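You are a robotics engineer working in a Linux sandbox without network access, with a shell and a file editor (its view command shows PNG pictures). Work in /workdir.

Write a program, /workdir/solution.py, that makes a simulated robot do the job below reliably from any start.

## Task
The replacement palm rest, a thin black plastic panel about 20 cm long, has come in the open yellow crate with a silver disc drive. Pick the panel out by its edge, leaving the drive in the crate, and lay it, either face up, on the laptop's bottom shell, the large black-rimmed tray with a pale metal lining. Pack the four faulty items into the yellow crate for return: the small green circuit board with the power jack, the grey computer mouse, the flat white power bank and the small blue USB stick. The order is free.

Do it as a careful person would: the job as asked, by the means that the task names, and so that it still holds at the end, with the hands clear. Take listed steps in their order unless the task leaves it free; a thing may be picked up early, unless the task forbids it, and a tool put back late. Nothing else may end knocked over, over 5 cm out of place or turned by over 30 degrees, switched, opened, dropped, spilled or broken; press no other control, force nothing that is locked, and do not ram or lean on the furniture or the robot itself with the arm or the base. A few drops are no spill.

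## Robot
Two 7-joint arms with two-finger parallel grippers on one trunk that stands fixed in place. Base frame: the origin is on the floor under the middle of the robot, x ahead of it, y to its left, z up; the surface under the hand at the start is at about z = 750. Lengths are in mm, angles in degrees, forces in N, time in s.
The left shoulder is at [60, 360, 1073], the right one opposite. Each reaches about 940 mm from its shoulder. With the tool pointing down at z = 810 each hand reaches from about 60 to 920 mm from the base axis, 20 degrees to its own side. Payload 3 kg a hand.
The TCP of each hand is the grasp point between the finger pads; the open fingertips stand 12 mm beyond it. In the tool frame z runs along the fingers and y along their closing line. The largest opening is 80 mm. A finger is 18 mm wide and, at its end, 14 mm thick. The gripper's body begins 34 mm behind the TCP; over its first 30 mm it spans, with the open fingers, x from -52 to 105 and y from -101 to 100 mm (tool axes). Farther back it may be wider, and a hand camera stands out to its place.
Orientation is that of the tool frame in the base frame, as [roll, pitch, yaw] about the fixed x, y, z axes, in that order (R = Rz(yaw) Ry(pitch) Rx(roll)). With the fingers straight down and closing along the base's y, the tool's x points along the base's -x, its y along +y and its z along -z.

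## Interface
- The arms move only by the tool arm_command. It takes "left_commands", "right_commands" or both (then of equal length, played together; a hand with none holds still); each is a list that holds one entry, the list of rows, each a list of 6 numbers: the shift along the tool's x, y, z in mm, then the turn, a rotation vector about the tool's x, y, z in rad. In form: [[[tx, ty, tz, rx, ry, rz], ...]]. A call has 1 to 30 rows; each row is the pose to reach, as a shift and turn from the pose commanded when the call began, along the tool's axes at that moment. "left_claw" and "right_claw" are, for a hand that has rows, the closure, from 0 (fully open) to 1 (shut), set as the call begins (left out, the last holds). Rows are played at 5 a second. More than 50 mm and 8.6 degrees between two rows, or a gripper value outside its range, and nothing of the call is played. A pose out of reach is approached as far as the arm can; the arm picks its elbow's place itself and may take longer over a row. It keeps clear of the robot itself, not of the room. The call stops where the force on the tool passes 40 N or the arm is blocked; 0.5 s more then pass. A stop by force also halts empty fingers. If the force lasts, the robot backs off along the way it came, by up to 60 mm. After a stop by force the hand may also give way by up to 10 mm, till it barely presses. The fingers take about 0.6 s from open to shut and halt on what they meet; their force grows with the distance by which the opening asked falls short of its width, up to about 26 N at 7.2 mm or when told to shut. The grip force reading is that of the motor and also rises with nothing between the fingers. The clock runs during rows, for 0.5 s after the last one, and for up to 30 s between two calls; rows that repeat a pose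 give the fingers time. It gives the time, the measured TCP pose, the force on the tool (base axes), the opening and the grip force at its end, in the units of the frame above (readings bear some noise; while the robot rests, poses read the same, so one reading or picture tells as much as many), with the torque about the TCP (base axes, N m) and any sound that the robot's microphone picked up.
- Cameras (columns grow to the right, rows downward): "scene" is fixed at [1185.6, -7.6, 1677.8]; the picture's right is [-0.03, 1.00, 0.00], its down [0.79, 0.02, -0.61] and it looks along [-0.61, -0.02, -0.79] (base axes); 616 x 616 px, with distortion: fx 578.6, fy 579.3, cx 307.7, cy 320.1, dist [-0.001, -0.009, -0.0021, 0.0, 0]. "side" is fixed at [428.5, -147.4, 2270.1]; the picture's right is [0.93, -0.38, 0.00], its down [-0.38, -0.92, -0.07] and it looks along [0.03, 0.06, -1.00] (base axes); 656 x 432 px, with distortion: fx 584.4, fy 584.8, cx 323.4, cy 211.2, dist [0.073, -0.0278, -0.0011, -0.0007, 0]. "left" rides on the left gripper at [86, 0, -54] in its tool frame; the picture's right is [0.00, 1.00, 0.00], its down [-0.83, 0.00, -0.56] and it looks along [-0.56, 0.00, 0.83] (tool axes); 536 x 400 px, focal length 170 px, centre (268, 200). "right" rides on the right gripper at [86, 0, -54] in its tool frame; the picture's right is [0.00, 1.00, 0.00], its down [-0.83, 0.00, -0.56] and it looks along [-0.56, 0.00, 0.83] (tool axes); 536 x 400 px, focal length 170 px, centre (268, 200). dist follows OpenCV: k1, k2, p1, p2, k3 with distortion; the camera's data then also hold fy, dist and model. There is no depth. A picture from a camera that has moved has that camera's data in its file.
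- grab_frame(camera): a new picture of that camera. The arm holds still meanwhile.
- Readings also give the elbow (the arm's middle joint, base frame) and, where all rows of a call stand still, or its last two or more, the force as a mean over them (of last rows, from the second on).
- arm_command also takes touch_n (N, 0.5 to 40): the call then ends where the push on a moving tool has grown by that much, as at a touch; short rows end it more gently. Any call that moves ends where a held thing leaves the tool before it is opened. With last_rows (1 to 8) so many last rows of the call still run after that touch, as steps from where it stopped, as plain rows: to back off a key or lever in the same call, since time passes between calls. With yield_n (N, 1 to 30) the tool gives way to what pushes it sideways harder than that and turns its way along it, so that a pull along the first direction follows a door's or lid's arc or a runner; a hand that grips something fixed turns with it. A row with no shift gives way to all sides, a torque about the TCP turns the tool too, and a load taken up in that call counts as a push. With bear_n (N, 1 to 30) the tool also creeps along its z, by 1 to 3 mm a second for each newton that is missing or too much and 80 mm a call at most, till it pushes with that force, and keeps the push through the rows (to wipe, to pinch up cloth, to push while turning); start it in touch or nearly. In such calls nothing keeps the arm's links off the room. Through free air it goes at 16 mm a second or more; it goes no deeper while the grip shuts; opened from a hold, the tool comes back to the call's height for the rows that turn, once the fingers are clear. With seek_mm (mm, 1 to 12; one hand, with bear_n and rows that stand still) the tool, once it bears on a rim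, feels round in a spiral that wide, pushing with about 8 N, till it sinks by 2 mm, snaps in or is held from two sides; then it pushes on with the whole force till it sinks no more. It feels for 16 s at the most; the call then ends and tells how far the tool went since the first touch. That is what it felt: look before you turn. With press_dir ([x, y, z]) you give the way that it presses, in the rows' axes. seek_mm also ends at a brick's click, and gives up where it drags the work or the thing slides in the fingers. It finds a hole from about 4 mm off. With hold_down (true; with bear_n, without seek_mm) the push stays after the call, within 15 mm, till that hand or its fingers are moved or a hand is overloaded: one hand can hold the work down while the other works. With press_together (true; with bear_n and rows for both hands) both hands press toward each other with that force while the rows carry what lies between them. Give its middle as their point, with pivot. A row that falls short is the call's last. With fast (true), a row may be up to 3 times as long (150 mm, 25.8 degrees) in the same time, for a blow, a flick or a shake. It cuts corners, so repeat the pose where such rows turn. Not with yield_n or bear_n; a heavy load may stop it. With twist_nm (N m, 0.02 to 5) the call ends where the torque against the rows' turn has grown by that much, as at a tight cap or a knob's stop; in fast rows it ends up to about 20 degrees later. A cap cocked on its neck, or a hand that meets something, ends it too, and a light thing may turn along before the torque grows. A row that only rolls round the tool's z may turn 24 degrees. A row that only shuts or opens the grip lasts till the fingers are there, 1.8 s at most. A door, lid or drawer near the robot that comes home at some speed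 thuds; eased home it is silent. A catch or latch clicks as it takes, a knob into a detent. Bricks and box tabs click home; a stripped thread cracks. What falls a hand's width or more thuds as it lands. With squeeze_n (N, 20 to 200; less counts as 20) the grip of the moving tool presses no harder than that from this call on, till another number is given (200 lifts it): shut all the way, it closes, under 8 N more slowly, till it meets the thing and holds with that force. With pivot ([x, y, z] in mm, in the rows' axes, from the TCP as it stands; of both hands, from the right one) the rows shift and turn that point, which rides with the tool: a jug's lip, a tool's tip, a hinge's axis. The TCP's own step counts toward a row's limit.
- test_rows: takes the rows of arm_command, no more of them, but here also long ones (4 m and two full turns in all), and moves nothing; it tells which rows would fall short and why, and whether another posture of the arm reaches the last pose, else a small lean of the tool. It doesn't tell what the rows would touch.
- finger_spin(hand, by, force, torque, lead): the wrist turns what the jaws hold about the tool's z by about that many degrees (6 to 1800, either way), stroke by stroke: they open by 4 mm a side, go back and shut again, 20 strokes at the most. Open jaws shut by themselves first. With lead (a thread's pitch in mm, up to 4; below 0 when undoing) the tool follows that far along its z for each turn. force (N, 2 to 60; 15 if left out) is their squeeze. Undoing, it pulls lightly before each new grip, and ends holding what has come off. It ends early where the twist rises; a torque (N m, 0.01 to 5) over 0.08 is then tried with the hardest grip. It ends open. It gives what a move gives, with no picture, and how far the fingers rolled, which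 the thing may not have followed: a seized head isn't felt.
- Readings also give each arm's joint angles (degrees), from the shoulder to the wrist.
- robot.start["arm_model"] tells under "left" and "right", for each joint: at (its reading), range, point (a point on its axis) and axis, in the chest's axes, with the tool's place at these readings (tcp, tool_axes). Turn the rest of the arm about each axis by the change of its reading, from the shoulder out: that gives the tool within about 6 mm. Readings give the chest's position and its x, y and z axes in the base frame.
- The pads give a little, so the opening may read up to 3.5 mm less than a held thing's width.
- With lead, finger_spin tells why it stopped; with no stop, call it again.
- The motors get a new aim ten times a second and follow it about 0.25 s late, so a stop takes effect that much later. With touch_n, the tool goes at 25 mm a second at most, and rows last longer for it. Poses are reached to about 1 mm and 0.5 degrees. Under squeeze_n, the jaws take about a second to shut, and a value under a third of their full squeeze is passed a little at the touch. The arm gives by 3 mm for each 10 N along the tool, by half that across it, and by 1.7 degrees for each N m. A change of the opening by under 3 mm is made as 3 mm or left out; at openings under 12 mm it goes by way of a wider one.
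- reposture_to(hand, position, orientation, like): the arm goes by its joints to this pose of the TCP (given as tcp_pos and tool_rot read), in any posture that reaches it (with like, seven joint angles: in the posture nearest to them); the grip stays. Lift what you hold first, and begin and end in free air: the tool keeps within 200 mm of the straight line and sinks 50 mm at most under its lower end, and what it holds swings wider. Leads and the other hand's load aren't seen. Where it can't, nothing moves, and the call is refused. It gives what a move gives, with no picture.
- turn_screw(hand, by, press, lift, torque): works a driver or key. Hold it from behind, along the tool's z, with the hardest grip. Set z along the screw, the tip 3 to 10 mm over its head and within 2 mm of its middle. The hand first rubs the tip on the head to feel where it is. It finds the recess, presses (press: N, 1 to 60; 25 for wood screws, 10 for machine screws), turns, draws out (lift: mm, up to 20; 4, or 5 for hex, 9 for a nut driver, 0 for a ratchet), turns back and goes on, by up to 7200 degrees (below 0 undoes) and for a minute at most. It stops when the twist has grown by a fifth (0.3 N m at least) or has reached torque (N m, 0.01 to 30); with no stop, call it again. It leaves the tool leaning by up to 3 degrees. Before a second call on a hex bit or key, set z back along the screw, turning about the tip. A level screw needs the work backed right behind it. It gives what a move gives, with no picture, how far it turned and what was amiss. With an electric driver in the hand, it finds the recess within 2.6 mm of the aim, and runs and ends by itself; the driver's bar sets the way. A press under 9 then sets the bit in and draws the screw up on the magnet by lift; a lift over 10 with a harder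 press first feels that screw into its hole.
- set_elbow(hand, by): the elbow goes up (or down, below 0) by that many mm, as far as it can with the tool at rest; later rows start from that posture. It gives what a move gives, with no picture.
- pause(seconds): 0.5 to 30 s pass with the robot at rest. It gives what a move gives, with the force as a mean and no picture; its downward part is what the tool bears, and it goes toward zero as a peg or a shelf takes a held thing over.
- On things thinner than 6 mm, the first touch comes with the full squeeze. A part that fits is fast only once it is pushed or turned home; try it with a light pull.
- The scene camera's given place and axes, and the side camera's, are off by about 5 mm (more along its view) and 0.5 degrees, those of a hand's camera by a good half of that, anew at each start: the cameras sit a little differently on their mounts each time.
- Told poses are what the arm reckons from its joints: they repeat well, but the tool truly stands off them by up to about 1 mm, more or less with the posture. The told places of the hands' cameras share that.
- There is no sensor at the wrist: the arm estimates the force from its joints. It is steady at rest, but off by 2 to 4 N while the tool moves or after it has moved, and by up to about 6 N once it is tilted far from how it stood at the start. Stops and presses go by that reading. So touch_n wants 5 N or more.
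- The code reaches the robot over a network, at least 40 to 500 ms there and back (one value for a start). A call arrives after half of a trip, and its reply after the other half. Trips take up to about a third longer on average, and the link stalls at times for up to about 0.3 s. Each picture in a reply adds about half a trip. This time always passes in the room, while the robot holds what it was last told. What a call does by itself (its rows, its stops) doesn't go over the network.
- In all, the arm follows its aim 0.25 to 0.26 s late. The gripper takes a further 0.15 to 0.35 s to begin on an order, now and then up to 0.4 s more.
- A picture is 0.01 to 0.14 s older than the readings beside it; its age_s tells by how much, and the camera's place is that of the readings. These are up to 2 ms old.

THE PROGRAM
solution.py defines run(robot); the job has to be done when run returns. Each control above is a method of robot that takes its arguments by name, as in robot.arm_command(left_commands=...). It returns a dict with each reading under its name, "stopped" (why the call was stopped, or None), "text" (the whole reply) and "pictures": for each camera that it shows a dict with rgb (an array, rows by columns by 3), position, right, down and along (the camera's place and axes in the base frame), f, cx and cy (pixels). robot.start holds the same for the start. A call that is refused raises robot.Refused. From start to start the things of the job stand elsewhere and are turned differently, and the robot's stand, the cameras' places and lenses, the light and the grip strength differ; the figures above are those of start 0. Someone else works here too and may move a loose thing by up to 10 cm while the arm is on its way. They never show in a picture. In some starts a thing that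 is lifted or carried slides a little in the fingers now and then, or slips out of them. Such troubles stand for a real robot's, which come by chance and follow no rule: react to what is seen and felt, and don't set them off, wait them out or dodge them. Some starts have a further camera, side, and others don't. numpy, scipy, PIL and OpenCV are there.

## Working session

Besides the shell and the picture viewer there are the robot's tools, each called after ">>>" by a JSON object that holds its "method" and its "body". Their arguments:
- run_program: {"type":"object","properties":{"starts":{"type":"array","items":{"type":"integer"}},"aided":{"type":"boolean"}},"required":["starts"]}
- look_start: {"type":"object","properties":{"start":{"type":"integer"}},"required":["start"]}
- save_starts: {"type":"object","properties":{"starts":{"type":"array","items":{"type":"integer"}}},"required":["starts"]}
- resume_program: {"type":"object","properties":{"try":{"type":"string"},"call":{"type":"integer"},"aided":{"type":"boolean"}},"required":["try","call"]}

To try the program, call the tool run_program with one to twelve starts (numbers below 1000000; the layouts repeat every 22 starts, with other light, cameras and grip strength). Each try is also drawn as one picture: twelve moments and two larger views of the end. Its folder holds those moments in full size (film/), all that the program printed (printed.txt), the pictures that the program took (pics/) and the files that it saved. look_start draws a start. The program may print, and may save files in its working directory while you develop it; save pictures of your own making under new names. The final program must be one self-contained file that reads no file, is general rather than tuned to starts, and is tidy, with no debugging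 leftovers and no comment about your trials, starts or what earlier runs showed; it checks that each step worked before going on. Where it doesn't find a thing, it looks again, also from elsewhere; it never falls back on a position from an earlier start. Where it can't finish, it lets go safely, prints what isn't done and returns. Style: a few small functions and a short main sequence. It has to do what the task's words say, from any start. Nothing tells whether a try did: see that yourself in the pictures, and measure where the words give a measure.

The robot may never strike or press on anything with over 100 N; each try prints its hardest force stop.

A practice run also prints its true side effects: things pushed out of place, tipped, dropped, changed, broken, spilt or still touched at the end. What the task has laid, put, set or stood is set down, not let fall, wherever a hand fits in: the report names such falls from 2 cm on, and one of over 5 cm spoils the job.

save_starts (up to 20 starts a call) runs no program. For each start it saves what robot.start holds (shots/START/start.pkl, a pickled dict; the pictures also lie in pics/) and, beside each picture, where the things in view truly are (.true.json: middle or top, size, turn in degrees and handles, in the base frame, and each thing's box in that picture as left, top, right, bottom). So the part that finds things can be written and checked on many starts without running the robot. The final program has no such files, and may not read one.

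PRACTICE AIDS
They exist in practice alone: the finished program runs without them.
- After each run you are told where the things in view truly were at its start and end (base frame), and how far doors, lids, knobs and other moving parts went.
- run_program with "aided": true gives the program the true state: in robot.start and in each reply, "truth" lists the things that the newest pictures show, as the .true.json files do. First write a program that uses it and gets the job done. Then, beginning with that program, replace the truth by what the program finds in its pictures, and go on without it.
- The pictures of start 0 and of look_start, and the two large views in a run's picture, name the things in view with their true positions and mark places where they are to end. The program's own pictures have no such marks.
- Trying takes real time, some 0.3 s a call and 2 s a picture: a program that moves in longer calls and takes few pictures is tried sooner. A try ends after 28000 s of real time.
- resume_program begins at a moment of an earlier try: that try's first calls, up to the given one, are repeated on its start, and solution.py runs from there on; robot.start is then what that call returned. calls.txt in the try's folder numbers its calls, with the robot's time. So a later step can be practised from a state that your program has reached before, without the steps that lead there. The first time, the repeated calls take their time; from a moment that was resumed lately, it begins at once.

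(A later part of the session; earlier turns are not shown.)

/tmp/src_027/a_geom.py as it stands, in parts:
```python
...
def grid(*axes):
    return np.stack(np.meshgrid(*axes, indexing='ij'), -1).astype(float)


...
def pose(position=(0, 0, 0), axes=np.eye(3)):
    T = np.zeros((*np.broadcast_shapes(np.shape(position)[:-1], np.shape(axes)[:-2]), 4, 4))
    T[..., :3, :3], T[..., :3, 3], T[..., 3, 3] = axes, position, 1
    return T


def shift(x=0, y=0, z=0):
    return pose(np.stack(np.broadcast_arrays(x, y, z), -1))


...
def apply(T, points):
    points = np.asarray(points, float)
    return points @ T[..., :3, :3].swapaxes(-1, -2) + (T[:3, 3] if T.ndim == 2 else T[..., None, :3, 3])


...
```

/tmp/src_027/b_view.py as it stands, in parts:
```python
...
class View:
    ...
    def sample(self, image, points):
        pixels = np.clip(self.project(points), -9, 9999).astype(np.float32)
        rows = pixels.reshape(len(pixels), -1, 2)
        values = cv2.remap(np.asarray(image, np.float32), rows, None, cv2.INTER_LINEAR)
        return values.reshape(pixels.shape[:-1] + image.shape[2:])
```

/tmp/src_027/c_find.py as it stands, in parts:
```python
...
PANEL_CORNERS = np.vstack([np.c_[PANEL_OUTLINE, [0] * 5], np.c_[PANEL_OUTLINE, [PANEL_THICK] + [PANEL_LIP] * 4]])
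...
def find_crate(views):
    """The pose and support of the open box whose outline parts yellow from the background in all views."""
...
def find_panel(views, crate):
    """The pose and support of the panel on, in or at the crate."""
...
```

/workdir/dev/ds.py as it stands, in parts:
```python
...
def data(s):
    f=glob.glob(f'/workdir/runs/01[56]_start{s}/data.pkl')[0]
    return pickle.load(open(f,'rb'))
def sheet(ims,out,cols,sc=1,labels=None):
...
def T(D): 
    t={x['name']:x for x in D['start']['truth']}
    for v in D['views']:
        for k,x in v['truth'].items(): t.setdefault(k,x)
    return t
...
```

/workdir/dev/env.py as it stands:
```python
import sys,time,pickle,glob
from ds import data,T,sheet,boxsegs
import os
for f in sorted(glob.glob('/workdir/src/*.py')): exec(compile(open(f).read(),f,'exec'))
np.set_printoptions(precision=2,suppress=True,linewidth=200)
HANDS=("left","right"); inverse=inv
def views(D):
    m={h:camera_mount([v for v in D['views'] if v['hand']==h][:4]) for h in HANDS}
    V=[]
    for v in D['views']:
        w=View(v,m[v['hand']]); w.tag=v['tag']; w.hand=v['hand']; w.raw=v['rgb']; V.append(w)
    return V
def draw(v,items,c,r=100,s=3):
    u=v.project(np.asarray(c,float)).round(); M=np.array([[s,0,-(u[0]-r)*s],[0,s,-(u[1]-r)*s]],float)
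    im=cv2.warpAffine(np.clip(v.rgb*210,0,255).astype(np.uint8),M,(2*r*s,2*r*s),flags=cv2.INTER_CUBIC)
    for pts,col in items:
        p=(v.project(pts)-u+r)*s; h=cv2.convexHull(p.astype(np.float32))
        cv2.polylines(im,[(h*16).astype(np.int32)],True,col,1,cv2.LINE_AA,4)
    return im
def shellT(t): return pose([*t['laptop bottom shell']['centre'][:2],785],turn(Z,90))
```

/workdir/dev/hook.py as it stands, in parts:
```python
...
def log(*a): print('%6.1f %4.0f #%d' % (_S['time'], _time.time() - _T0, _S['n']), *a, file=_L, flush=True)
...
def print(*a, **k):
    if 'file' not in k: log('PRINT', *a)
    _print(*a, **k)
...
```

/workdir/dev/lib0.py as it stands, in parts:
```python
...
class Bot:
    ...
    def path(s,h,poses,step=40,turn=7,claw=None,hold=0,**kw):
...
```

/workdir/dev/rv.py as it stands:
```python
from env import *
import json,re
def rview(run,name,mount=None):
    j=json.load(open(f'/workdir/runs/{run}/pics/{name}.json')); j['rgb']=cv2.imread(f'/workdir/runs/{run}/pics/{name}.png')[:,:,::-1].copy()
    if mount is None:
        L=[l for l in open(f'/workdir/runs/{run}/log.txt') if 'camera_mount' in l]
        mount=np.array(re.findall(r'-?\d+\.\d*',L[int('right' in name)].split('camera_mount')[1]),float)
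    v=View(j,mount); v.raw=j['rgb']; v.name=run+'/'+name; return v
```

>>> {"method": "run_program", "body": {"starts": [67,68,69,70,76,77], "aided": true}}

```text
start 67: the program ran to its end; ended at 401 s after 164 calls; force stops 0; side effects: none; picture: runs/027_start67/film.png
truly, at the start (base frame, mm): palm rest middle [361.0, 10.0, 836.0], turned -170.0 degrees; laptop bottom shell middle [731.0, 33.0, 775.0], turned 90.0 degrees; power bank middle [332.0, 395.0, 758.0], turned 157.0 degrees; parts bin middle [400.0, -101.0, 812.0], turned -71.0 degrees; power jack board middle [350.0, 308.0, 757.0], turned 49.0 degrees; computer mouse middle [328.0, -458.0, 769.0], turned -91.0 degrees; usb stick middle [434.0, 271.0, 754.0], turned -21.0 degrees; tweezers leg middle [552.0, 303.0, 754.0], turned to -0.0 degrees (shut 0.0, open 6.0); tweezers middle [558.0, 306.0, 754.0], turned 90.0 degrees; soldering iron cord middle [732.0, -227.0, 777.0]; steel parts dish middle [630.0, 350.0, 759.0], turned 86.0 degrees; laptop display middle [746.0, 19.0, 758.0], turned 90.0 degrees; small plastic cup middle [600.0, 530.0, 772.0], turned 90.0 degrees; display hinge rail middle [791.0, -165.0, 754.0], turned 177.0 degrees; soldering iron plug middle [615.0, -420.0, 807.0], turned 90.0 degrees; disc drive middle [328.0, 157.0, 756.0], turned -162.0 degrees
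truly, at the end (base frame, mm): palm rest middle [728.0, 61.0, 784.0], turned 179.0 degrees; laptop bottom shell middle [731.0, 32.0, 775.0], turned 90.0 degrees; power bank middle [393.0, -104.0, 772.0], turned -161.0 degrees; parts bin middle [400.0, -101.0, 812.0], turned -71.0 degrees; power jack board middle [324.0, -92.0, 770.0], turned -75.0 degrees; computer mouse middle [389.0, -91.0, 798.0], turned 13.0 degrees; usb stick middle [330.0, -103.0, 758.0], turned -70.0 degrees
truly, parts that move: tweezers leg turns from 0 (shut) to 6 (open) degrees: -0 at the start, -0 to -0 on the way, -0 at the end; disc drive tray slides from 0 (shut) to 95 (open) mm: 0 at the start, 0 to 0 on the way, 0 at the end; bit case lid turns from 0 (shut) to 180 (open) degrees: 180 at the start, 180 to 180 on the way, 180 at the end; fan rotor turns from 0 (shut) to 360 (open) degrees: 0 at the start, 0 to 0 on the way, 0 at the end; bench socket switch turns from -14 (shut) to 14 (open) degrees: -14 at the start, -14 to -14 on the way, -14 at the end; disc drive eject button slides from 0 (shut) to 2 (open) mm: -0 at the start, -0 to -0 on the way, -0 at the end; hinge leaf turns from 0 (shut) to 175 (open) degrees: -0 at the start, -0 to -0 on the way, -0 at the end
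The drive is not seen lying in the crate; it is left where it is.
Setback: the right arm was stopped: stopped in row 5 (right hand): the held thing left the tool; the commanded pose is now the measured one
sim 401 s, real 502 s

start 68: the program ran to its end; ended at 372 s after 157 calls; force stops 0; side effects: none; picture: runs/027_start68/film.png
truly, at the start (base frame, mm): palm rest middle [360.0, -50.0, 881.0], turned -180.0 degrees; laptop bottom shell middle [731.0, -17.0, 775.0], turned 90.0 degrees; power bank middle [434.0, 476.0, 757.0], turned 99.0 degrees; parts bin middle [394.0, -112.0, 812.0], turned 118.0 degrees; power jack board middle [326.0, 148.0, 757.0], turned -44.0 degrees; computer mouse middle [465.0, -319.0, 769.0], turned 131.0 degrees; usb stick middle [514.0, 115.0, 754.0], turned -148.0 degrees; tweezers leg middle [552.0, 253.0, 754.0], turned to -0.0 degrees (shut 0.0, open 6.0); tweezers middle [558.0, 256.0, 754.0], turned 90.0 degrees; steel parts dish middle [630.0, 300.0, 759.0], turned 86.0 degrees; soldering iron cord middle [732.0, -277.0, 777.0]; soldering iron plug middle [615.0, -470.0, 807.0], turned 90.0 degrees; small plastic cup middle [600.0, 480.0, 772.0], turned 90.0 degrees; disc drive tray middle [352.0, -69.0, 889.0], slid to 0.0 (shut 0.0, open 95.0); disc drive middle [356.0, -58.0, 890.0], turned -173.0 degrees; modem card middle [778.0, 265.0, 754.0], turned 78.0 degrees
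truly, at the end (base frame, mm): palm rest middle [717.0, 20.0, 787.0], turned 87.0 degrees; laptop bottom shell middle [731.0, -17.0, 775.0], turned 90.0 degrees; power bank middle [395.0, -117.0, 783.0], turned 28.0 degrees; parts bin middle [396.0, -116.0, 812.0], turned 118.0 degrees; power jack board middle [450.0, -122.0, 779.0], turned -67.0 degrees; computer mouse middle [397.0, -117.0, 810.0], turned -148.0 degrees; usb stick middle [492.0, -91.0, 758.0], turned 105.0 degrees
truly, parts that move: tweezers leg turns from 0 (shut) to 6 (open) degrees: -0 at the start, -0 to -0 on the way, -0 at the end; disc drive tray slides from 0 (shut) to 95 (open) mm: 0 at the start, 0 to 0 on the way, 0 at the end; bit case lid turns from 0 (shut) to 180 (open) degrees: 180 at the start, 180 to 180 on the way, 180 at the end; bench socket switch turns from -14 (shut) to 14 (open) degrees: -14 at the start, -14 to -14 on the way, -14 at the end; fan rotor turns from 0 (shut) to 360 (open) degrees: 0 at the start, 0 to 0 on the way, 0 at the end; multimeter dial turns from 0 (shut) to 120 (open) degrees: 0 at the start, 0 to 0 on the way, 0 at the end
Setback: the USB stick has moved
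sim 372 s, real 484 s

start 69: the program ran to its end; ended at 351 s after 156 calls; force stops 0; side effects: none; picture: runs/027_start69/film.png
truly, at the start (base frame, mm): palm rest middle [460.0, 50.0, 881.0], turned -180.0 degrees; laptop bottom shell middle [831.0, 83.0, 775.0], turned 90.0 degrees; power bank middle [485.0, 436.0, 758.0], turned 167.0 degrees; parts bin middle [518.0, -41.0, 812.0], turned -4.0 degrees; power jack board middle [637.0, 182.0, 757.0], turned -179.0 degrees; computer mouse middle [478.0, -305.0, 769.0], turned 118.0 degrees; usb stick middle [602.0, 253.0, 754.0], turned -142.0 degrees; soldering iron plug middle [715.0, -370.0, 807.0], turned 90.0 degrees; disc drive middle [456.0, 42.0, 890.0], turned -173.0 degrees; soldering iron cord middle [832.0, -177.0, 777.0]; disc drive tray middle [452.0, 31.0, 889.0], slid to 0.0 (shut 0.0, open 95.0); tweezers leg middle [652.0, 353.0, 754.0], turned to -0.0 degrees (shut 0.0, open 6.0); tweezers middle [658.0, 356.0, 754.0], turned 90.0 degrees; bench socket switch middle [715.0, -448.0, 789.0], turned to -14.0 degrees (shut -14.0, open 14.0); steel parts dish middle [730.0, 400.0, 759.0], turned 86.0 degrees
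truly, at the end (base frame, mm): palm rest middle [829.0, 103.0, 788.0], turned -99.0 degrees; laptop bottom shell middle [831.0, 83.0, 775.0], turned 90.0 degrees; power bank middle [525.0, -41.0, 784.0], turned 86.0 degrees; parts bin middle [524.0, -42.0, 812.0], turned -4.0 degrees; power jack board middle [487.0, -95.0, 783.0], turned 176.0 degrees; computer mouse middle [521.0, -38.0, 810.0], turned 87.0 degrees; usb stick middle [485.0, -98.0, 771.0], turned 176.0 degrees
truly, parts that move: disc drive tray slides from 0 (shut) to 95 (open) mm: 0 at the start, 0 to 0 on the way, 0 at the end; tweezers leg turns from 0 (shut) to 6 (open) degrees: -0 at the start, -0 to -0 on the way, -0 at the end; bench socket switch turns from -14 (shut) to 14 (open) degrees: -14 at the start, -14 to -14 on the way, -14 at the end; disc drive eject button slides from 0 (shut) to 2 (open) mm: -0 at the start, -0 to -0 on the way, -0 at the end; bit case lid turns from 0 (shut) to 180 (open) degrees: 180 at the start, 180 to 180 on the way, 180 at the end; fan rotor turns from 0 (shut) to 360 (open) degrees: 0 at the start, 0 to 0 on the way, 0 at the end
Setback: the USB stick has moved
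sim 351 s, real 488 s

start 70: the program ran to its end; ended at 465 s after 184 calls; force stops 0; side effects: none; picture: runs/027_start70/film.png
truly, at the start (base frame, mm): palm rest middle [360.0, -50.0, 881.0], turned 180.0 degrees; laptop bottom shell middle [731.0, -17.0, 775.0], turned 90.0 degrees; power bank middle [305.0, 483.0, 757.0], turned 167.0 degrees; parts bin middle [440.0, -77.0, 812.0], turned -163.0 degrees; power jack board middle [407.0, 142.0, 757.0], turned 132.0 degrees; computer mouse middle [375.0, -288.0, 769.0], turned -5.0 degrees; usb stick middle [352.0, 243.0, 754.0], turned -1.0 degrees; disc drive middle [356.0, -58.0, 890.0], turned -173.0 degrees; disc drive tray middle [352.0, -69.0, 889.0], slid to 0.0 (shut 0.0, open 95.0); soldering iron cord middle [732.0, -277.0, 777.0]; laptop display middle [746.0, -31.0, 758.0], turned 90.0 degrees; display hinge rail middle [791.0, -215.0, 754.0], turned 177.0 degrees; copper braid coil middle [843.0, -233.0, 752.0], turned 90.0 degrees; white aerial wire middle [858.0, -90.0, 762.0]; soldering iron plug middle [615.0, -470.0, 807.0], turned 90.0 degrees; grey aerial wire middle [891.0, -96.0, 769.0]
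truly, at the end (base frame, mm): palm rest middle [732.0, -33.0, 786.0], turned 180.0 degrees; laptop bottom shell middle [731.0, -17.0, 775.0], turned 90.0 degrees; power bank middle [428.0, -56.0, 791.0], turned 108.0 degrees; parts bin middle [434.0, -76.0, 812.0], turned -162.0 degrees; power jack board middle [392.0, -45.0, 778.0], turned 15.0 degrees; computer mouse middle [439.0, -87.0, 812.0], turned -79.0 degrees; usb stick middle [391.0, -22.0, 771.0], turned 18.0 degrees
truly, parts that move: disc drive tray slides from 0 (shut) to 95 (open) mm: 0 at the start, 0 to 0 on the way, 0 at the end; tweezers leg turns from 0 (shut) to 6 (open) degrees: -0 at the start, -0 to -0 on the way, -0 at the end; bit case lid turns from 0 (shut) to 180 (open) degrees: 180 at the start, 180 to 180 on the way, 180 at the end; bench socket switch turns from -14 (shut) to 14 (open) degrees: -14 at the start, -14 to -14 on the way, -14 at the end; fan rotor turns from 0 (shut) to 360 (open) degrees: 0 at the start, 0 to 0 on the way, 0 at the end; multimeter dial turns from 0 (shut) to 120 (open) degrees: 0 at the start, 0 to 0 on the way, 0 at the end
Setback: the USB stick has moved
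Setback: the power bank has moved
sim 465 s, real 587 s

start 76: the program ran to its end; ended at 392 s after 168 calls; force stops 0; side effects: none; picture: runs/027_start76/film.png
truly, at the start (base frame, mm): palm rest middle [468.0, -41.0, 839.0], turned -164.0 degrees; laptop bottom shell middle [831.0, -17.0, 775.0], turned 90.0 degrees; power bank middle [478.0, 343.0, 758.0], turned 97.0 degrees; parts bin middle [548.0, 52.0, 812.0], turned -178.0 degrees; power jack board middle [403.0, 183.0, 757.0], turned 170.0 degrees; computer mouse middle [469.0, -404.0, 769.0], turned -47.0 degrees; usb stick middle [503.0, 220.0, 754.0], turned 63.0 degrees; disc drive tray middle [397.0, -92.0, 755.0], slid to 0.0 (shut 0.0, open 95.0); disc drive middle [398.0, -80.0, 756.0], turned -162.0 degrees; tweezers leg middle [652.0, 253.0, 754.0], turned to -0.0 degrees (shut 0.0, open 6.0); tweezers middle [658.0, 256.0, 754.0], turned 90.0 degrees; soldering iron plug middle [715.0, -470.0, 807.0], turned 90.0 degrees
truly, at the end (base frame, mm): palm rest middle [836.0, 11.0, 789.0], turned -88.0 degrees; laptop bottom shell middle [831.0, -17.0, 775.0], turned 90.0 degrees; power bank middle [553.0, 51.0, 772.0], turned 94.0 degrees; parts bin middle [553.0, 52.0, 812.0], turned -176.0 degrees; power jack board middle [517.0, 114.0, 767.0], turned 173.0 degrees; computer mouse middle [554.0, 52.0, 799.0], turned -85.0 degrees; usb stick middle [538.0, 118.0, 758.0], turned 4.0 degrees
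truly, parts that move: disc drive tray slides from 0 (shut) to 95 (open) mm: 0 at the start, 0 to 0 on the way, 0 at the end; tweezers leg turns from 0 (shut) to 6 (open) degrees: -0 at the start, -0 to -0 on the way, -0 at the end; bit case lid turns from 0 (shut) to 180 (open) degrees: 180 at the start, 180 to 180 on the way, 180 at the end; fan rotor turns from 0 (shut) to 360 (open) degrees: 0 at the start, 0 to 0 on the way, 0 at the end; multimeter dial turns from 0 (shut) to 120 (open) degrees: 0 at the start, 0 to 0 on the way, 0 at the end; bench socket switch turns from -14 (shut) to 14 (open) degrees: -14 at the start, -14 to -14 on the way, -14 at the end
The drive is not seen lying in the crate; it is left where it is.
Setback: the circuit board has moved
sim 392 s, real 489 s

start 77: the program ran to its end; ended at 517 s after 221 calls; force stops 0; side effects: none; picture: runs/027_start77/film.png
truly, at the start (base frame, mm): palm rest middle [311.0, -37.0, 841.0], turned -179.0 degrees; laptop bottom shell middle [681.0, 33.0, 775.0], turned 90.0 degrees; power bank middle [395.0, 302.0, 758.0], turned -87.0 degrees; parts bin middle [326.0, -76.0, 812.0], turned -89.0 degrees; power jack board middle [256.0, 160.0, 757.0], turned 19.0 degrees; computer mouse middle [285.0, -367.0, 769.0], turned -69.0 degrees; usb stick middle [340.0, 164.0, 754.0], turned -71.0 degrees; soldering iron cord middle [682.0, -227.0, 777.0]; tweezers middle [508.0, 306.0, 754.0], turned 90.0 degrees; tweezers leg middle [502.0, 303.0, 754.0], turned to -0.0 degrees (shut 0.0, open 6.0); steel parts dish middle [580.0, 350.0, 759.0], turned 86.0 degrees; display hinge rail middle [741.0, -165.0, 754.0], turned 177.0 degrees; soldering iron plug middle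 [565.0, -420.0, 807.0], turned 90.0 degrees; laptop speaker middle [733.0, 274.0, 756.0], turned 105.0 degrees; modem card middle [728.0, 315.0, 754.0], turned 78.0 degrees; laptop display middle [696.0, 19.0, 758.0], turned 90.0 degrees
truly, at the end (base frame, mm): palm rest middle [682.0, 29.0, 784.0], turned 179.0 degrees; laptop bottom shell middle [681.0, 33.0, 775.0], turned 90.0 degrees; power bank middle [329.0, -75.0, 784.0], turned -179.0 degrees; parts bin middle [326.0, -75.0, 812.0], turned -89.0 degrees; power jack board middle [285.0, -109.0, 775.0], turned -2.0 degrees; computer mouse middle [330.0, -68.0, 810.0], turned -180.0 degrees; usb stick middle [266.0, -55.0, 771.0], turned -89.0 degrees
truly, parts that move: tweezers leg turns from 0 (shut) to 6 (open) degrees: -0 at the start, -0 to -0 on the way, -0 at the end; bit case lid turns from 0 (shut) to 180 (open) degrees: 180 at the start, 180 to 180 on the way, 180 at the end; fan rotor turns from 0 (shut) to 360 (open) degrees: 0 at the start, 0 to 0 on the way, 0 at the end; disc drive tray slides from 0 (shut) to 95 (open) mm: 0 at the start, 0 to 0 on the way, 0 at the end; bench socket switch turns from -14 (shut) to 14 (open) degrees: -14 at the start, -14 to -14 on the way, -14 at the end; hinge leaf turns from 0 (shut) to 175 (open) degrees: -0 at the start, -0 to -0 on the way, -0 at the end; multimeter dial turns from 0 (shut) to 120 (open) degrees: 0 at the start, 0 to 0 on the way, 0 at the end; board holder jaw slides from 0 (shut) to 60 (open) mm: -0 at the start, -0 to -0 on the way, -0 at the end
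Setback: the panel is not to be seen
Setback: the circuit board has moved
sim 517 s, real 651 s
```

```bash
cd /workdir; ls runs | tr '\n' ' '
```

```text
003_start15 004_start1 005_start3 006_start1 007_start3 008_start10 008_start15 009_start1 009_start3 010_start3 011_start3 012_start10 012_start21 013_start21 014_start12 014_start16 015_start44 015_start45 015_start46 015_start47 015_start48 015_start49 015_start50 015_start51 015_start52 015_start53 015_start54 016_start55 016_start56 016_start57 016_start58 016_start59 016_start60 016_start61 016_start62 016_start63 016_start64 016_start65 017_start2 018_start1 018_start11 018_start8 019_start0 019_start16 019_start5 019_start6 020_start13 020_start18 020_start22 020_start6 021_start22 021_start6 022_start22 022_start6 023_start0 023_start13 023_start18 023_start7 024_start22 024_start46 024_start47 024_start48 024_start51 024_start53 025_start48 025_start49 025_start51 025_start54 026_start54 026_start57 027_start67 027_start68 027_start69 027_start70 027_start76 027_start77 
```

```bash
cd /workdir; dev/lg 027_start77 | grep -e find_panel -e find_crate -e PRINT -e find_flat | head -20; dev/lg 027_start67 | grep -B12 -A25 'left the tool' | head -70
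```

```text
 27.9 35 #18 find_crate (([326.5, -78.2, 750. , 0. , 0. , -89.6]), (27.4), ([326, -76, 812], -89, 0))
 61.4 90 #34 find_crate (([326.1, -77.9, 750. , 0. , 0. , -89.4]), (30.7), ([326, -76, 812], -89, 0))
 61.4 92 #34 find_panel (([ 323.8, -14. , 850.5, -75.2, 4.1, -178.8]), (16.7), ([311, -37, 841], -179, 54))
 82.0 122 #40 find_panel (([311.9, -11. , 859.6, 91.7, -4.1, 0.9]), (16.5), ([311, -37, 841], -179, 54))
 96.9 136 #44 find_flat_panel (([759., 52., 750., 90.]), 0.05, ([311, -37, 841], -179, 54), 'pic', 15)
 99.3 139 #46 find_flat_panel (([831., 127., 750., 27.]), 0.02, ([311, -37, 841], -179, 54), 'pic', 16)
 110.1 150 #50 find_flat_panel (([ 804., -149., 750., 42.]), 0.11, ([311, -37, 841], -179, 54), 'pic', 17)
 120.3 164 #54 find_flat_panel (([220., 196., 779., 0.]), 0.1, ([311, -37, 841], -179, 54), 'pic', 18)
 131.2 179 #58 find_flat_panel (([ 226., -314., 779., 0.]), 0.24, ([311, -37, 841], -179, 54), 'pic', 19)
 141.3 193 #62 find_flat_panel (([522., 595., 779., 171.]), 0.09, ([311, -37, 841], -179, 54), 'pic', 20)
 150.1 204 #66 find_flat_panel (([ 744., -542., 750., 93.]), 0.07, ([311, -37, 841], -179, 54), 'pic', 21)
 158.1 213 #70 find_flat_panel (([220., 250., 779., 0.]), 0.08, ([311, -37, 841], -179, 54), 'pic', 22)
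 164.8 221 #74 find_flat_panel (([ 220., -410., 750., 171.]), 0.23, ([311, -37, 841], -179, 54), 'pic', 23)
 164.8 221 #74 PRINT Setback: the panel is not to be seen
 193.6 255 #91 find_crate (([326.3, -77.8, 750. , 0. , 0. , -89.4]), (30.6), ([326, -76, 812], -89, 0))
 193.6 258 #91 find_panel (([311.6, -12.5, 859.9, 77.7, -3.9, 1.5]), (17.2), ([311, -37, 841], -179, 54))
 213.8 287 #97 find_panel (([310.9, -37. , 840.9, 55.5, 0.2, 0.9]), (58.3), ([311, -37, 841], -179, 54))
 269.7 362 #116 find_flat_panel (([687., 34., 779., 93.]), 0.74, ([682, 29, 784], 179, 178), 'pic', 32)
 288.3 383 #125 find_crate (([325.6, -75.9, 750. , 0. , 0. , -89.6]), (37.9), ([326, -75, 812], -89, 0))
 350.7 454 #151 PRINT Setback: the circuit board has moved
 221.6 288 #92 arm l 8 [ 369.1 304.5 1240.7] [180. -28. 180.] w 79.6 F [-2.1, -0.6, -2.1] q [-23 -27 23 116 9 117 -3] 
 224.1 290 #93 arm l 8 [ 329.5 570.1 1239. ] [-180. -0. -180.] w 79.6 F [-1.7, -2.3, -1.4] q [-31 -38 -5 129 -3 89 -35] 
 228.2 297 #94 arm r 13 [ 341.5 -136.9 1107.9] [ 180. -0. -110.] w 79.9 F [-0.9, -0.4, 0] q [ 20 -37 16 147 10 70 -40] 
 231.7 302 #95 arm r 13 [352.8 298.7 980.6] [-180. 0. -40.] w 79.9 F [1.6, 0.4, 1.6] q [ 44 40 30 80 -20 66 -64] 
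 234.1 305 #96 arm r 8 [356. 297.5 794.7] [-180. -0. -40.] w 79.9 F [-0.4, 0.8, -0.1] q [ 47 55 24 81 -26 50 -60] 
 234.1 306 #97 find_shape ('circuit board', ([347.9, 307.4, 750. , 50. ]), 0.72, ([350, 308, 757], 49, 0), 'pic', 25)
 236.7 309 #98 arm r 4 [355.8 298. 763.8] [-180. -0. -40.] w 79.9 F [0.5, 0.8, 1.5] q [ 48 58 23 80 -27 48 -60] 
 240.1 315 #99 truth moved power jack board [350, 308, 757] -> [348, 306, 758] 49.0 0
 240.1 315 #99 arm r 6 [356.1 298.8 764.1] [-180. 0. -40.] w 58.8 F [1, -0.3, 2.8] q [ 48 58 24 80 -27 48 -60] 
 240.1 315 #99 INHAND power jack board [-10.8 -0.4 6.1] tilt 0
 240.1 315 #99 pick ('right', 40, ([ -0.7, -10.8, -14.1, -0. , -0. , -90.3]))
 241.9 317 #100 truth moved power jack board [348, 306, 758] -> [378, 265, 758] 40.0 2
 241.9 317 #100 arm r 15 [385.3 253.5 821. ] [179. -2. -43.] w 42.2 F [0.6, 1.2, 1.4] q [ 43 48 24 90 -26 50 -59] row 5 (right hand): the held thing left the tool; the commanded pose is now 
 241.9 317 #100 PRINT Setback: the right arm was stopped: row 5 (right hand): the held thing left the tool; the commanded pose is now the measured one
 243.9 319 #101 arm r 6 [385.4 253.5 821. ] [179. -2. -43.] w 42.2 F [-0.9, 0.7, 1.5] q [ 43 48 24 89 -26 50 -60] 
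 245.9 321 #102 arm r 6 [385.1 253.3 919.7] [179. -2. -43.] w 42.2 F [1.9, 1.7, 0] q [ 40 39 27 89 -22 59 -62] 
 248.3 324 #103 arm r 6 [384.8 253.5 919.8] [179. -2. -43.] w 79.9 F [1.6, 1.1, -0.4] q [ 40 39 27 89 -22 59 -62] 
 248.3 324 #103 best_ways (25, 10, ((6.0), 4.8, 'left', False))
 251.2 326 #104 arm r 10 [ 364.9 216.8 1240.7] [179. -2. -43.] w 79.9 F [1.4, 1.3, 1] q [ 40 24 33 64 -15 97 -68] 
 257.5 332 #105 arm r 23 [ 330.2 -568.6 1239. ] [-180. 0. -180.] w 79.9 F [0.5, 1.1, -1.4] q [-15 -40 -16 130 -10 90 -27] 
 260.5 334 #106 arm l 11 [368.4 305.7 988.9] [ 180. -28. -180.] w 79.6 F [-1.5, -1.3, -2.4] q [-19 -19 26 147 10 78 0] 
 260.5 335 #107 find_shape ('circuit board', ([376. , 262.5, 750. , 40. ]), 0.89, ([378, 265, 758], 40, 2), 'pic', 26)
 260.5 336 #107 best_ways (880, 12, ((25.7), 19.2, 'left', False))
 264.2 339 #108 arm l 6 [387.7 271.7 980.2] [ 180. -30. -140.] w 79.6 F [-2.1, -0.1, -0.5] q [-21 -18 25 149 28 74 27] 
 266.6 341 #109 arm l 8 [385.5 269.9 797.4] [ 180. -30. -140.] w 79.6 F [-1.1, 0.5, -1.2] q [-22 14 28 152 24 40 25] 
 266.6 342 #110 find_shape ('circuit board', ([376.9, 264.5, 750. , 40. ]), 0.9, ([378, 265, 758], 40, 2), 'pic', 27)
 269.6 344 #111 arm l 6 [385.4 270. 797.6] [ 180. -30. -140.] w 69.7 F [-2.8, -0.7, -0.7] q [-22 14 28 152 24 39 25] 
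 271.6 346 #112 arm l 4 [386.1 270.7 767. ] [-180. -30. -140.] w 69.7 F [-0.9, -1.5, -0.7] q [-20 20 26 151 22 34 25] 
 274.3 349 #113 arm l 6 [386. 270.7 767. ] [-180. -30. -140.] w 39.1 F [-0.8, -1.4, -0.8] q [-20 20 26 151 22 34 25] 
 274.3 349 #113 INHAND power jack board [ 4.5 -0. 13. ] tilt 1
 274.3 349 #113 pick ('left', 40, ([-13. , -0.1, -17. , -0. , 30.1, 0.1]))
 277.7 354 #114 arm l 13 [460.9 113.3 924.1] [-174. -20. 171.] w 39.1 F [-0.7, -1.8, -1.3] q [ -9 10 37 129 7 60 16] 
 281.2 358 #115 arm l 13 [334.3 -99.1 928.7] [180. -8. 110.] w 39.1 F [-1, -2.8, -0.5] q [ 12 19 49 123 -20 54 3] 
 281.2 360 #116 fit_crate [ 0.9 -0.4 0. 0. 0. -0.3] 39.1 [ 397.8 -102.8 -70.8] ([401, -102, 812], -71, 0)
 288.1 369 #117 truth moved power jack board [332, -93, 916] -> [331, -92, 781] -71.0 21
 288.1 369 #117 arm l 18 [333.3 -98.3 793.5] [-180. -8. 109.] w 39.1 F [-1.4, -1.3, -0.8] q [ 21 36 38 122 -36 42 13] 
 290.4 371 #118 truth moved power jack board [331, -92, 781] -> [325, -93, 770] -75.0 0
 290.4 371 #118 arm l 6 [333.3 -98.2 793.6] [-180. -8. 109.] w 49.3 F [-1.4, -1.3, -0.7] q [ 21 36 38 122 -36 42 13] 
 292.9 373 #119 arm l 8 [334.7 -98.9 929. ] [-180. -8. 109.] w 49.3 F [-0.5, -1.3, -1.5] q [ 12 19 49 122 -19 55 2] 
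```

```bash
cd /workdir; cat dev/t20.py; cat dev/ds.py | head -50; ls runs/027_start77/pics | grep png | head -24 | tr '\n' ' '
```

```text
from rv import *
import env,off
sets={'54a':([rview('025_start54',n) for n in ('025_right','028_right','031_right','036_left','040_left','043_left')],[468,-41,839]),
'54b':([rview('025_start54',n) for n in ('100_right','103_right','105_right','110_left','114_left','116_left')],[468,-41,839])}
for s in (54,45,59,60,63,55,56,44,48):
    D=data(s); sets[s]=([v for v in views(D) if v.tag in('c1','c2','c3')],T(D)['palm rest']['centre'])
for k,(V,c) in list(sets.items())[int(sys.argv[1])::2]:
    cr,_=find_crate(V); o=[]; t0=time.time()
    for seed in range(6):
        env.SEED[0]=seed; P,sup=find_panel(V,cr); o.append('%.0f/%.0f'%(norm(apply(P,6.5*Z)-c),sup))
    print(k,o,'%.1f'%((time.time()-t0)/6),flush=True)
if sys.argv[1]=='1':
    V=[rview('025_start48',n) for n in ('070_left','073_left','075_left')]
    P,sup=find_fallen_panel(V,cr@shift(500),(637,1)); print(apply(P,6.5*Z),sup,'632 10 791')
import pickle,glob,numpy as np,cv2
def data(s):
    f=glob.glob(f'/workdir/runs/01[56]_start{s}/data.pkl')[0]
    return pickle.load(open(f,'rb'))
def sheet(ims,out,cols,sc=1,labels=None):
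    o=[]
    for i,im in enumerate(ims):
        im=np.ascontiguousarray(im)
        if im.ndim==2: im=cv2.cvtColor(np.clip(im,0,255).astype(np.uint8),cv2.COLOR_GRAY2RGB)
        im=np.clip(im,0,255).astype(np.uint8)
        if sc!=1: im=cv2.resize(im,None,fx=sc,fy=sc,interpolation=cv2.INTER_CUBIC if sc>1 else cv2.INTER_AREA)
        im=im.copy()
        if labels: cv2.putText(im,str(labels[i]),(4,14),0,0.5,(255,0,0),1)
        o.append(im)
    H=max(i.shape[0] for i in o);W=max(i.shape[1] for i in o)
    o=[cv2.copyMakeBorder(i,0,H-i.shape[0],0,W-i.shape[1],0) for i in o]
    while len(o)%cols: o.append(o[0]*0)
    cv2.imwrite('/workdir/v/'+out+'.png',np.vstack([np.hstack(o[i:i+cols]) for i in range(0,len(o),cols)])[:,:,::-1])
from vis import proj
from lib0 import *
def T(D): 
    t={x['name']:x for x in D['start']['truth']}
    for v in D['views']:
        for k,x in v['truth'].items(): t.setdefault(k,x)
    return t
def crop(v,c,r=90,s=4):
    u=proj(v,c).round().astype(int); M=np.array([[s,0,-(u[0]-r)*s+(s-1)/2],[0,s,-(u[1]-r)*s+(s-1)/2]],float)
    im=cv2.warpAffine(v['rgb'],M,(2*r*s,2*r*s),flags=cv2.INTER_CUBIC)
    w=dict(v); w.update(f=v['f']*s,cx=(v['cx']-u[0]+r)*s,cy=(v['cy']-u[1]+r)*s,rgb=im); return w
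def wire(w,segs,col=(0,255,255)):
    for a,b in segs:
        p=proj(w,np.array([a,b]))-0.5
        if np.isfinite(p).all(): cv2.line(w['rgb'],tuple((p[0]*16).astype(int).tolist()),tuple((p[1]*16).astype(int).tolist()),col,1,cv2.LINE_AA,4)
def boxsegs(lo,hi):
    import itertools
    P=list(itertools.product(*zip(lo,hi))); return np.array([(a,b) for a in P for b in P if a<b and sum(x!=y for x,y in zip(a,b))==1],float)
000_left.png 000_right.png 000_scene.png 000_side.png 005_left.png 007_left.png 011_left.png 016_right.png 019_right.png 022_right.png 025_right.png 028_right.png 031_right.png 036_left.png 040_left.png 043_left.png 046_left.png 051_right.png 057_left.png 059_left.png 065_right.png 070_left.png 076_right.png 081_left.png 
```

```bash
cd /workdir/dev; cat > t23.py <<'E'
from rv import *
def P(v): return pose(v[:3], Rotation.from_euler('xyz', v[3:], degrees=True).as_matrix())
V=[rview('027_start77',n) for n in ('025_right','028_right','031_right','036_left','040_left','043_left','046_left','051_right')]
true=P([310.9,-37,840.9,55.5,0.2,0.9])@shift(z=-6.5)
bad=P([311.9,-11,859.6,91.7,-4.1,0.9])@shift(z=-6.5)
ims=[draw(v,[(apply(true,PANEL_CORNERS),(0,255,0)),(apply(bad,PANEL_CORNERS),(255,0,0))],[320,-50,830],100,2) for v in V]
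sheet(ims,'a',4)
E
python t23.py
```

```text
(no output)
```

View /workdir/v/a.png

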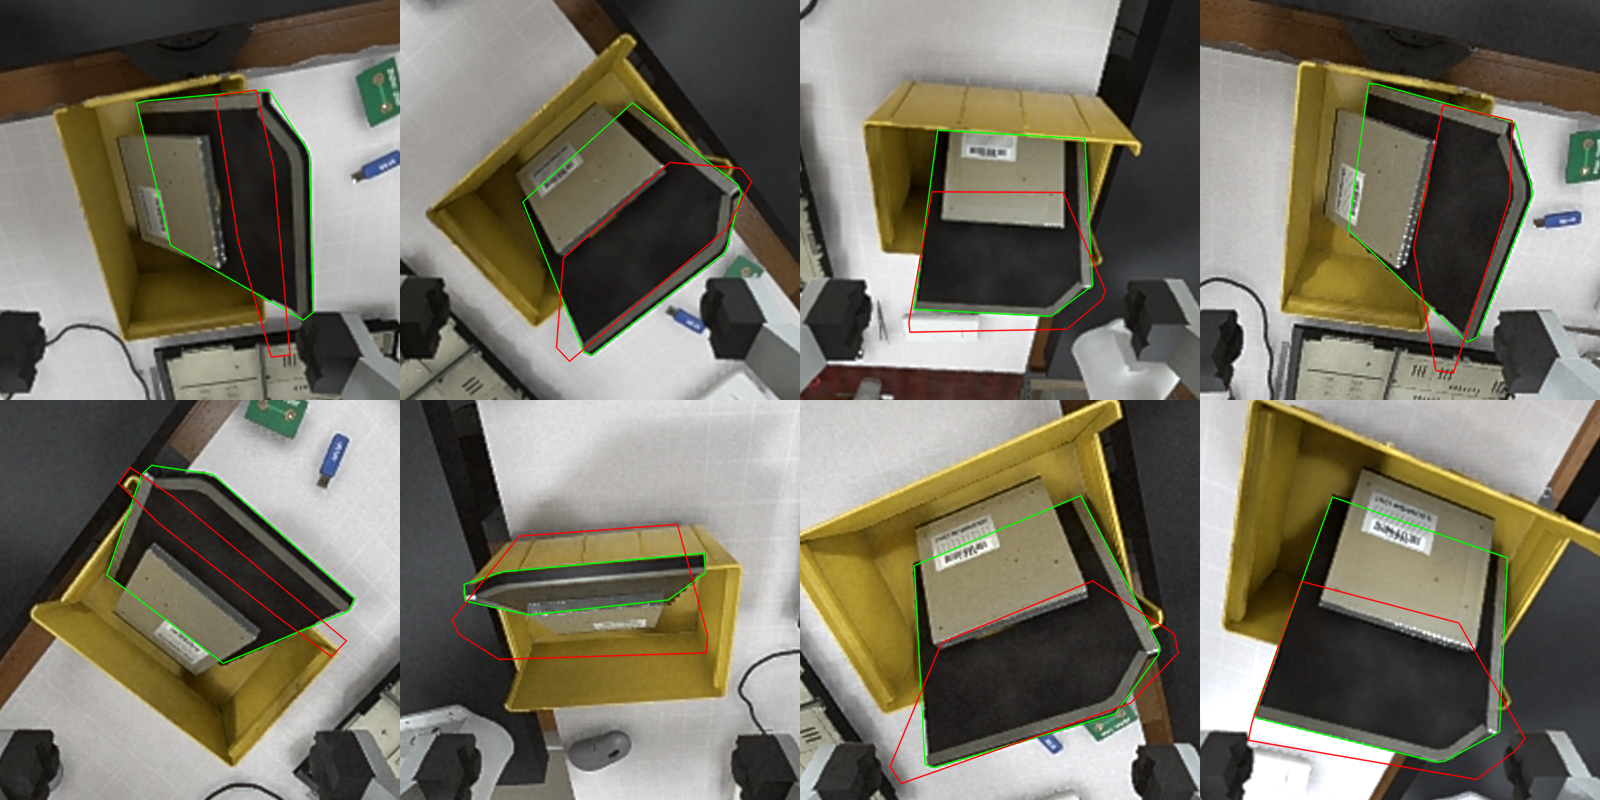

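```bash
cd /workdir/dev; cat > t23.py <<'E'
from rv import *
def P(v): return pose(v[:3], Rotation.from_euler('xyz', v[3:], degrees=True).as_matrix())
V=[rview('027_start77',n) for n in ('025_right','028_right','031_right','036_left','040_left','043_left','046_left','051_right')]
true=P([310.9,-37,840.9,55.5,0.2,0.9])@shift(z=-6.5)
for v in V:
    pts=apply(true,grid([-30,0,30],[-70,-50,-30],[22]).reshape(-1,3))
    print(np.median(v.sample(v.hue,pts)),np.median(v.sample(v.sat,pts)),np.median(v.sample(v.light,pts)))
    v.rgb=np.dstack([v.framed,v.dark,v.grey]).astype(np.float32)
ims=[draw(v,[(apply(true,PANEL_CORNERS),(0,255,0))],[320,-50,830],100,1) for v in V]
sheet(ims,'a',4)
E
python t23.py
```

```text
46.193108 0.27785707 0.49457955
46.29476 0.28883654 0.5296415
49.368073 0.20269765 0.69386774
47.077347 0.23284656 0.6196035
45.577568 0.24315658 0.61583567
48.086685 0.2216862 0.66752416
45.85443 0.28447875 0.71121687
48.453026 0.22743805 0.78921837
```

View /workdir/v/a.png

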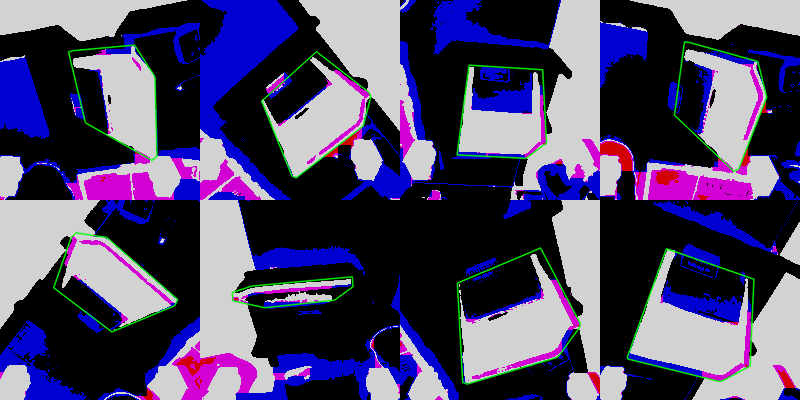

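```bash
cd /workdir/dev; cat > t20.py <<'E'
from rv import *
import env,os
_rng=np.random.default_rng; SEED=[0]
np.random.default_rng=lambda s=0:_rng(s+SEED[0])
def runviews(run,first=6,n=6):
    N=sorted(os.path.basename(f)[:-4] for f in glob.glob(f'/workdir/runs/{run}/pics/*.png') if '/000_' not in f)[first:first+n]
    import ast
    L=[l for l in open(f'/workdir/runs/{run}/log.txt') if 'find_panel' in l][0]
    return [rview(run,x) for x in N], ast.literal_eval(re.findall(r'\(\[-?\d+, -?\d+, \d+\]',L)[-1][1:])
keys=sys.argv[2:]
for k in keys[int(sys.argv[1])::2]:
    if k.isdigit():
        D=data(int(k)); V,c=[v for v in views(D) if v.tag in('c1','c2','c3')],T(D)['palm rest']['centre']
    else: V,c=runviews(k)
    SEED[0]=0; cr,_=find_crate(V); o=[]; t0=time.time()
    for seed in range(4):
        SEED[0]=seed; P,sup=find_panel(V,cr); o.append('%.0f/%.0f'%(norm(apply(P,6.5*Z)-c),sup))
    print(k,o,'%.1f'%((time.time()-t0)/4),flush=True)
E
K="027_start77 027_start76 027_start67 025_start54 54 45 59 60 63 55 56 44 48 019_start16"
(python t20.py 0 $K & python t20.py 1 $K; wait) | sort > /tmp/before.txt
sed -i 's/self.grey = (self.light < 0.85) \& (self.sat < 0.2) | self.dark/self.grey = (self.light < 0.85) \& (self.sat < 0.35) | self.dark/' ../src/b_view.py
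(python t20.py 0 $K & python t20.py 1 $K; wait) | sort > /tmp/after.txt; paste /tmp/before.txt /tmp/after.txt
```

```text
Traceback (most recent call last):
  File "/workdir/dev/t20.py", line 14, in <module>
    else: V,c=runviews(k)
              ~~~~~~~~^^^
  File "/workdir/dev/t20.py", line 9, in runviews
    return [rview(run,x) for x in N], ast.literal_eval(re.findall(r'\(\[-?\d+, -?\d+, \d+\]',L)[-1][1:])
                                                       ~~~~~~~~~~~~~~~~~~~~~~~~~~~~~~~~~~~~~~~~^^^^
IndexError: list index out of range
Traceback (most recent call last):
  File "/workdir/dev/t20.py", line 14, in <module>
    else: V,c=runviews(k)
              ~~~~~~~~^^^
  File "/workdir/dev/t20.py", line 9, in runviews
    return [rview(run,x) for x in N], ast.literal_eval(re.findall(r'\(\[-?\d+, -?\d+, \d+\]',L)[-1][1:])
                                                       ~~~~~~~~~~~~~~~~~~~~~~~~~~~~~~~~~~~~~~~~^^^^
IndexError: list index out of range
Traceback (most recent call last):
  File "/workdir/dev/t20.py", line 14, in <module>
    else: V,c=runviews(k)
              ~~~~~~~~^^^
  File "/workdir/dev/t20.py", line 9, in runviews
    return [rview(run,x) for x in N], ast.literal_eval(re.findall(r'\(\[-?\d+, -?\d+, \d+\]',L)[-1][1:])
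                                                       ~~~~~~~~~~~~~~~~~~~~~~~~~~~~~~~~~~~~~~~~^^^^
IndexError: list index out of range
Traceback (most recent call last):
  File "/workdir/dev/t20.py", line 14, in <module>
    else: V,c=runviews(k)
              ~~~~~~~~^^^
  File "/workdir/dev/t20.py", line 9, in runviews
    return [rview(run,x) for x in N], ast.literal_eval(re.findall(r'\(\[-?\d+, -?\d+, \d+\]',L)[-1][1:])
                                                       ~~~~~~~~~~~~~~~~~~~~~~~~~~~~~~~~~~~~~~~~^^^^
IndexError: list index out of range
```

```bash
cd /workdir/dev; python - <<'E'
s=open('t20.py').read()
s=s.replace("""re.findall(r'\\(\\[-?\\d+, -?\\d+, \\d+\\]',L)[-1][1:]""","""re.findall(r'\\(\\[-?[\\d.]+, -?[\\d.]+, [\\d.]+\\]',L)[-1][1:]""")
open('t20.py','w').write(s)
E
grep find_panel ../runs/027_start77/log.txt | head -1
K="027_start77 027_start76 027_start67 025_start54 54 45 59 60 63 55 56 44 48 019_start16"
(python t20.py 0 $K & python t20.py 1 $K; wait) | sort > /tmp/after.txt
sed -i 's/self.sat < 0.35) | self.dark/self.sat < 0.2) | self.dark/' ../src/b_view.py
(python t20.py 0 $K & python t20.py 1 $K; wait) | sort > /tmp/before.txt
sed -i 's/self.grey = (self.light < 0.85) \& (self.sat < 0.2) | self.dark/self.grey = (self.light < 0.85) \& (self.sat < 0.35) | self.dark/' ../src/b_view.py
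paste /tmp/before.txt /tmp/after.txt; diff /tmp/src_027/b_view.py ../src/b_view.py
```

```text
  61.4   92 #34 find_panel (array([ 323.8,  -14. ,  850.5,  -75.2,    4.1, -178.8]), np.float64(16.7), ([311.0, -37.0, 841.0], -179.0, 54))
019_start16 ['3/33', '3/33', '3/33', '3/33'] 2.5	019_start16 ['3/33', '3/33', '3/33', '3/33'] 2.6
025_start54 ['5/20', '4/20', '12/15', '12/15'] 2.4	025_start54 ['4/20', '11/15', '4/20', '11/14'] 2.8
027_start67 ['3/46', '3/46', '3/46', '3/46'] 2.6	027_start67 ['3/46', '3/46', '3/46', '3/46'] 2.9
027_start76 ['5/21', '4/22', '4/22', '4/22'] 2.5	027_start76 ['4/22', '4/22', '4/22', '4/22'] 2.6
027_start77 ['28/21', '0/56', '0/56', '0/56'] 2.6	027_start77 ['0/56', '0/56', '0/56', '0/56'] 2.8
44 ['1/63', '1/63', '1/63', '1/63'] 2.5	44 ['1/63', '1/63', '1/63', '1/63'] 2.7
45 ['1/45', '1/45', '1/45', '1/45'] 2.4	45 ['1/45', '1/45', '1/45', '1/45'] 2.7
48 ['1/62', '1/62', '1/62', '1/62'] 2.5	48 ['1/62', '1/62', '1/62', '1/62'] 2.4
54 ['4/20', '4/20', '4/20', '12/15'] 2.5	54 ['4/20', '4/20', '4/20', '4/20'] 2.8
55 ['2/53', '35/18', '2/53', '2/53'] 2.5	55 ['2/53', '2/53', '2/53', '2/53'] 2.4
56 ['3/39', '3/39', '3/38', '3/39'] 2.7	56 ['3/39', '3/39', '3/38', '3/39'] 2.5
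59 ['4/28', '4/28', '4/28', '4/28'] 2.5	59 ['4/28', '4/28', '4/28', '4/28'] 2.6
60 ['4/32', '4/32', '4/32', '4/32'] 2.4	60 ['4/32', '4/32', '4/32', '4/32'] 2.7
63 ['1/35', '1/35', '1/35', '1/35'] 2.5	63 ['1/35', '1/35', '1/35', '1/35'] 2.6
48c48
<         self.grey = (self.light < 0.85) & (self.sat < 0.2) | self.dark
---
>         self.grey = (self.light < 0.85) & (self.sat < 0.35) | self.dark
```

```bash
cd /workdir; ./mk src/*.py dev/hook.py
```

```text
(no output)
```

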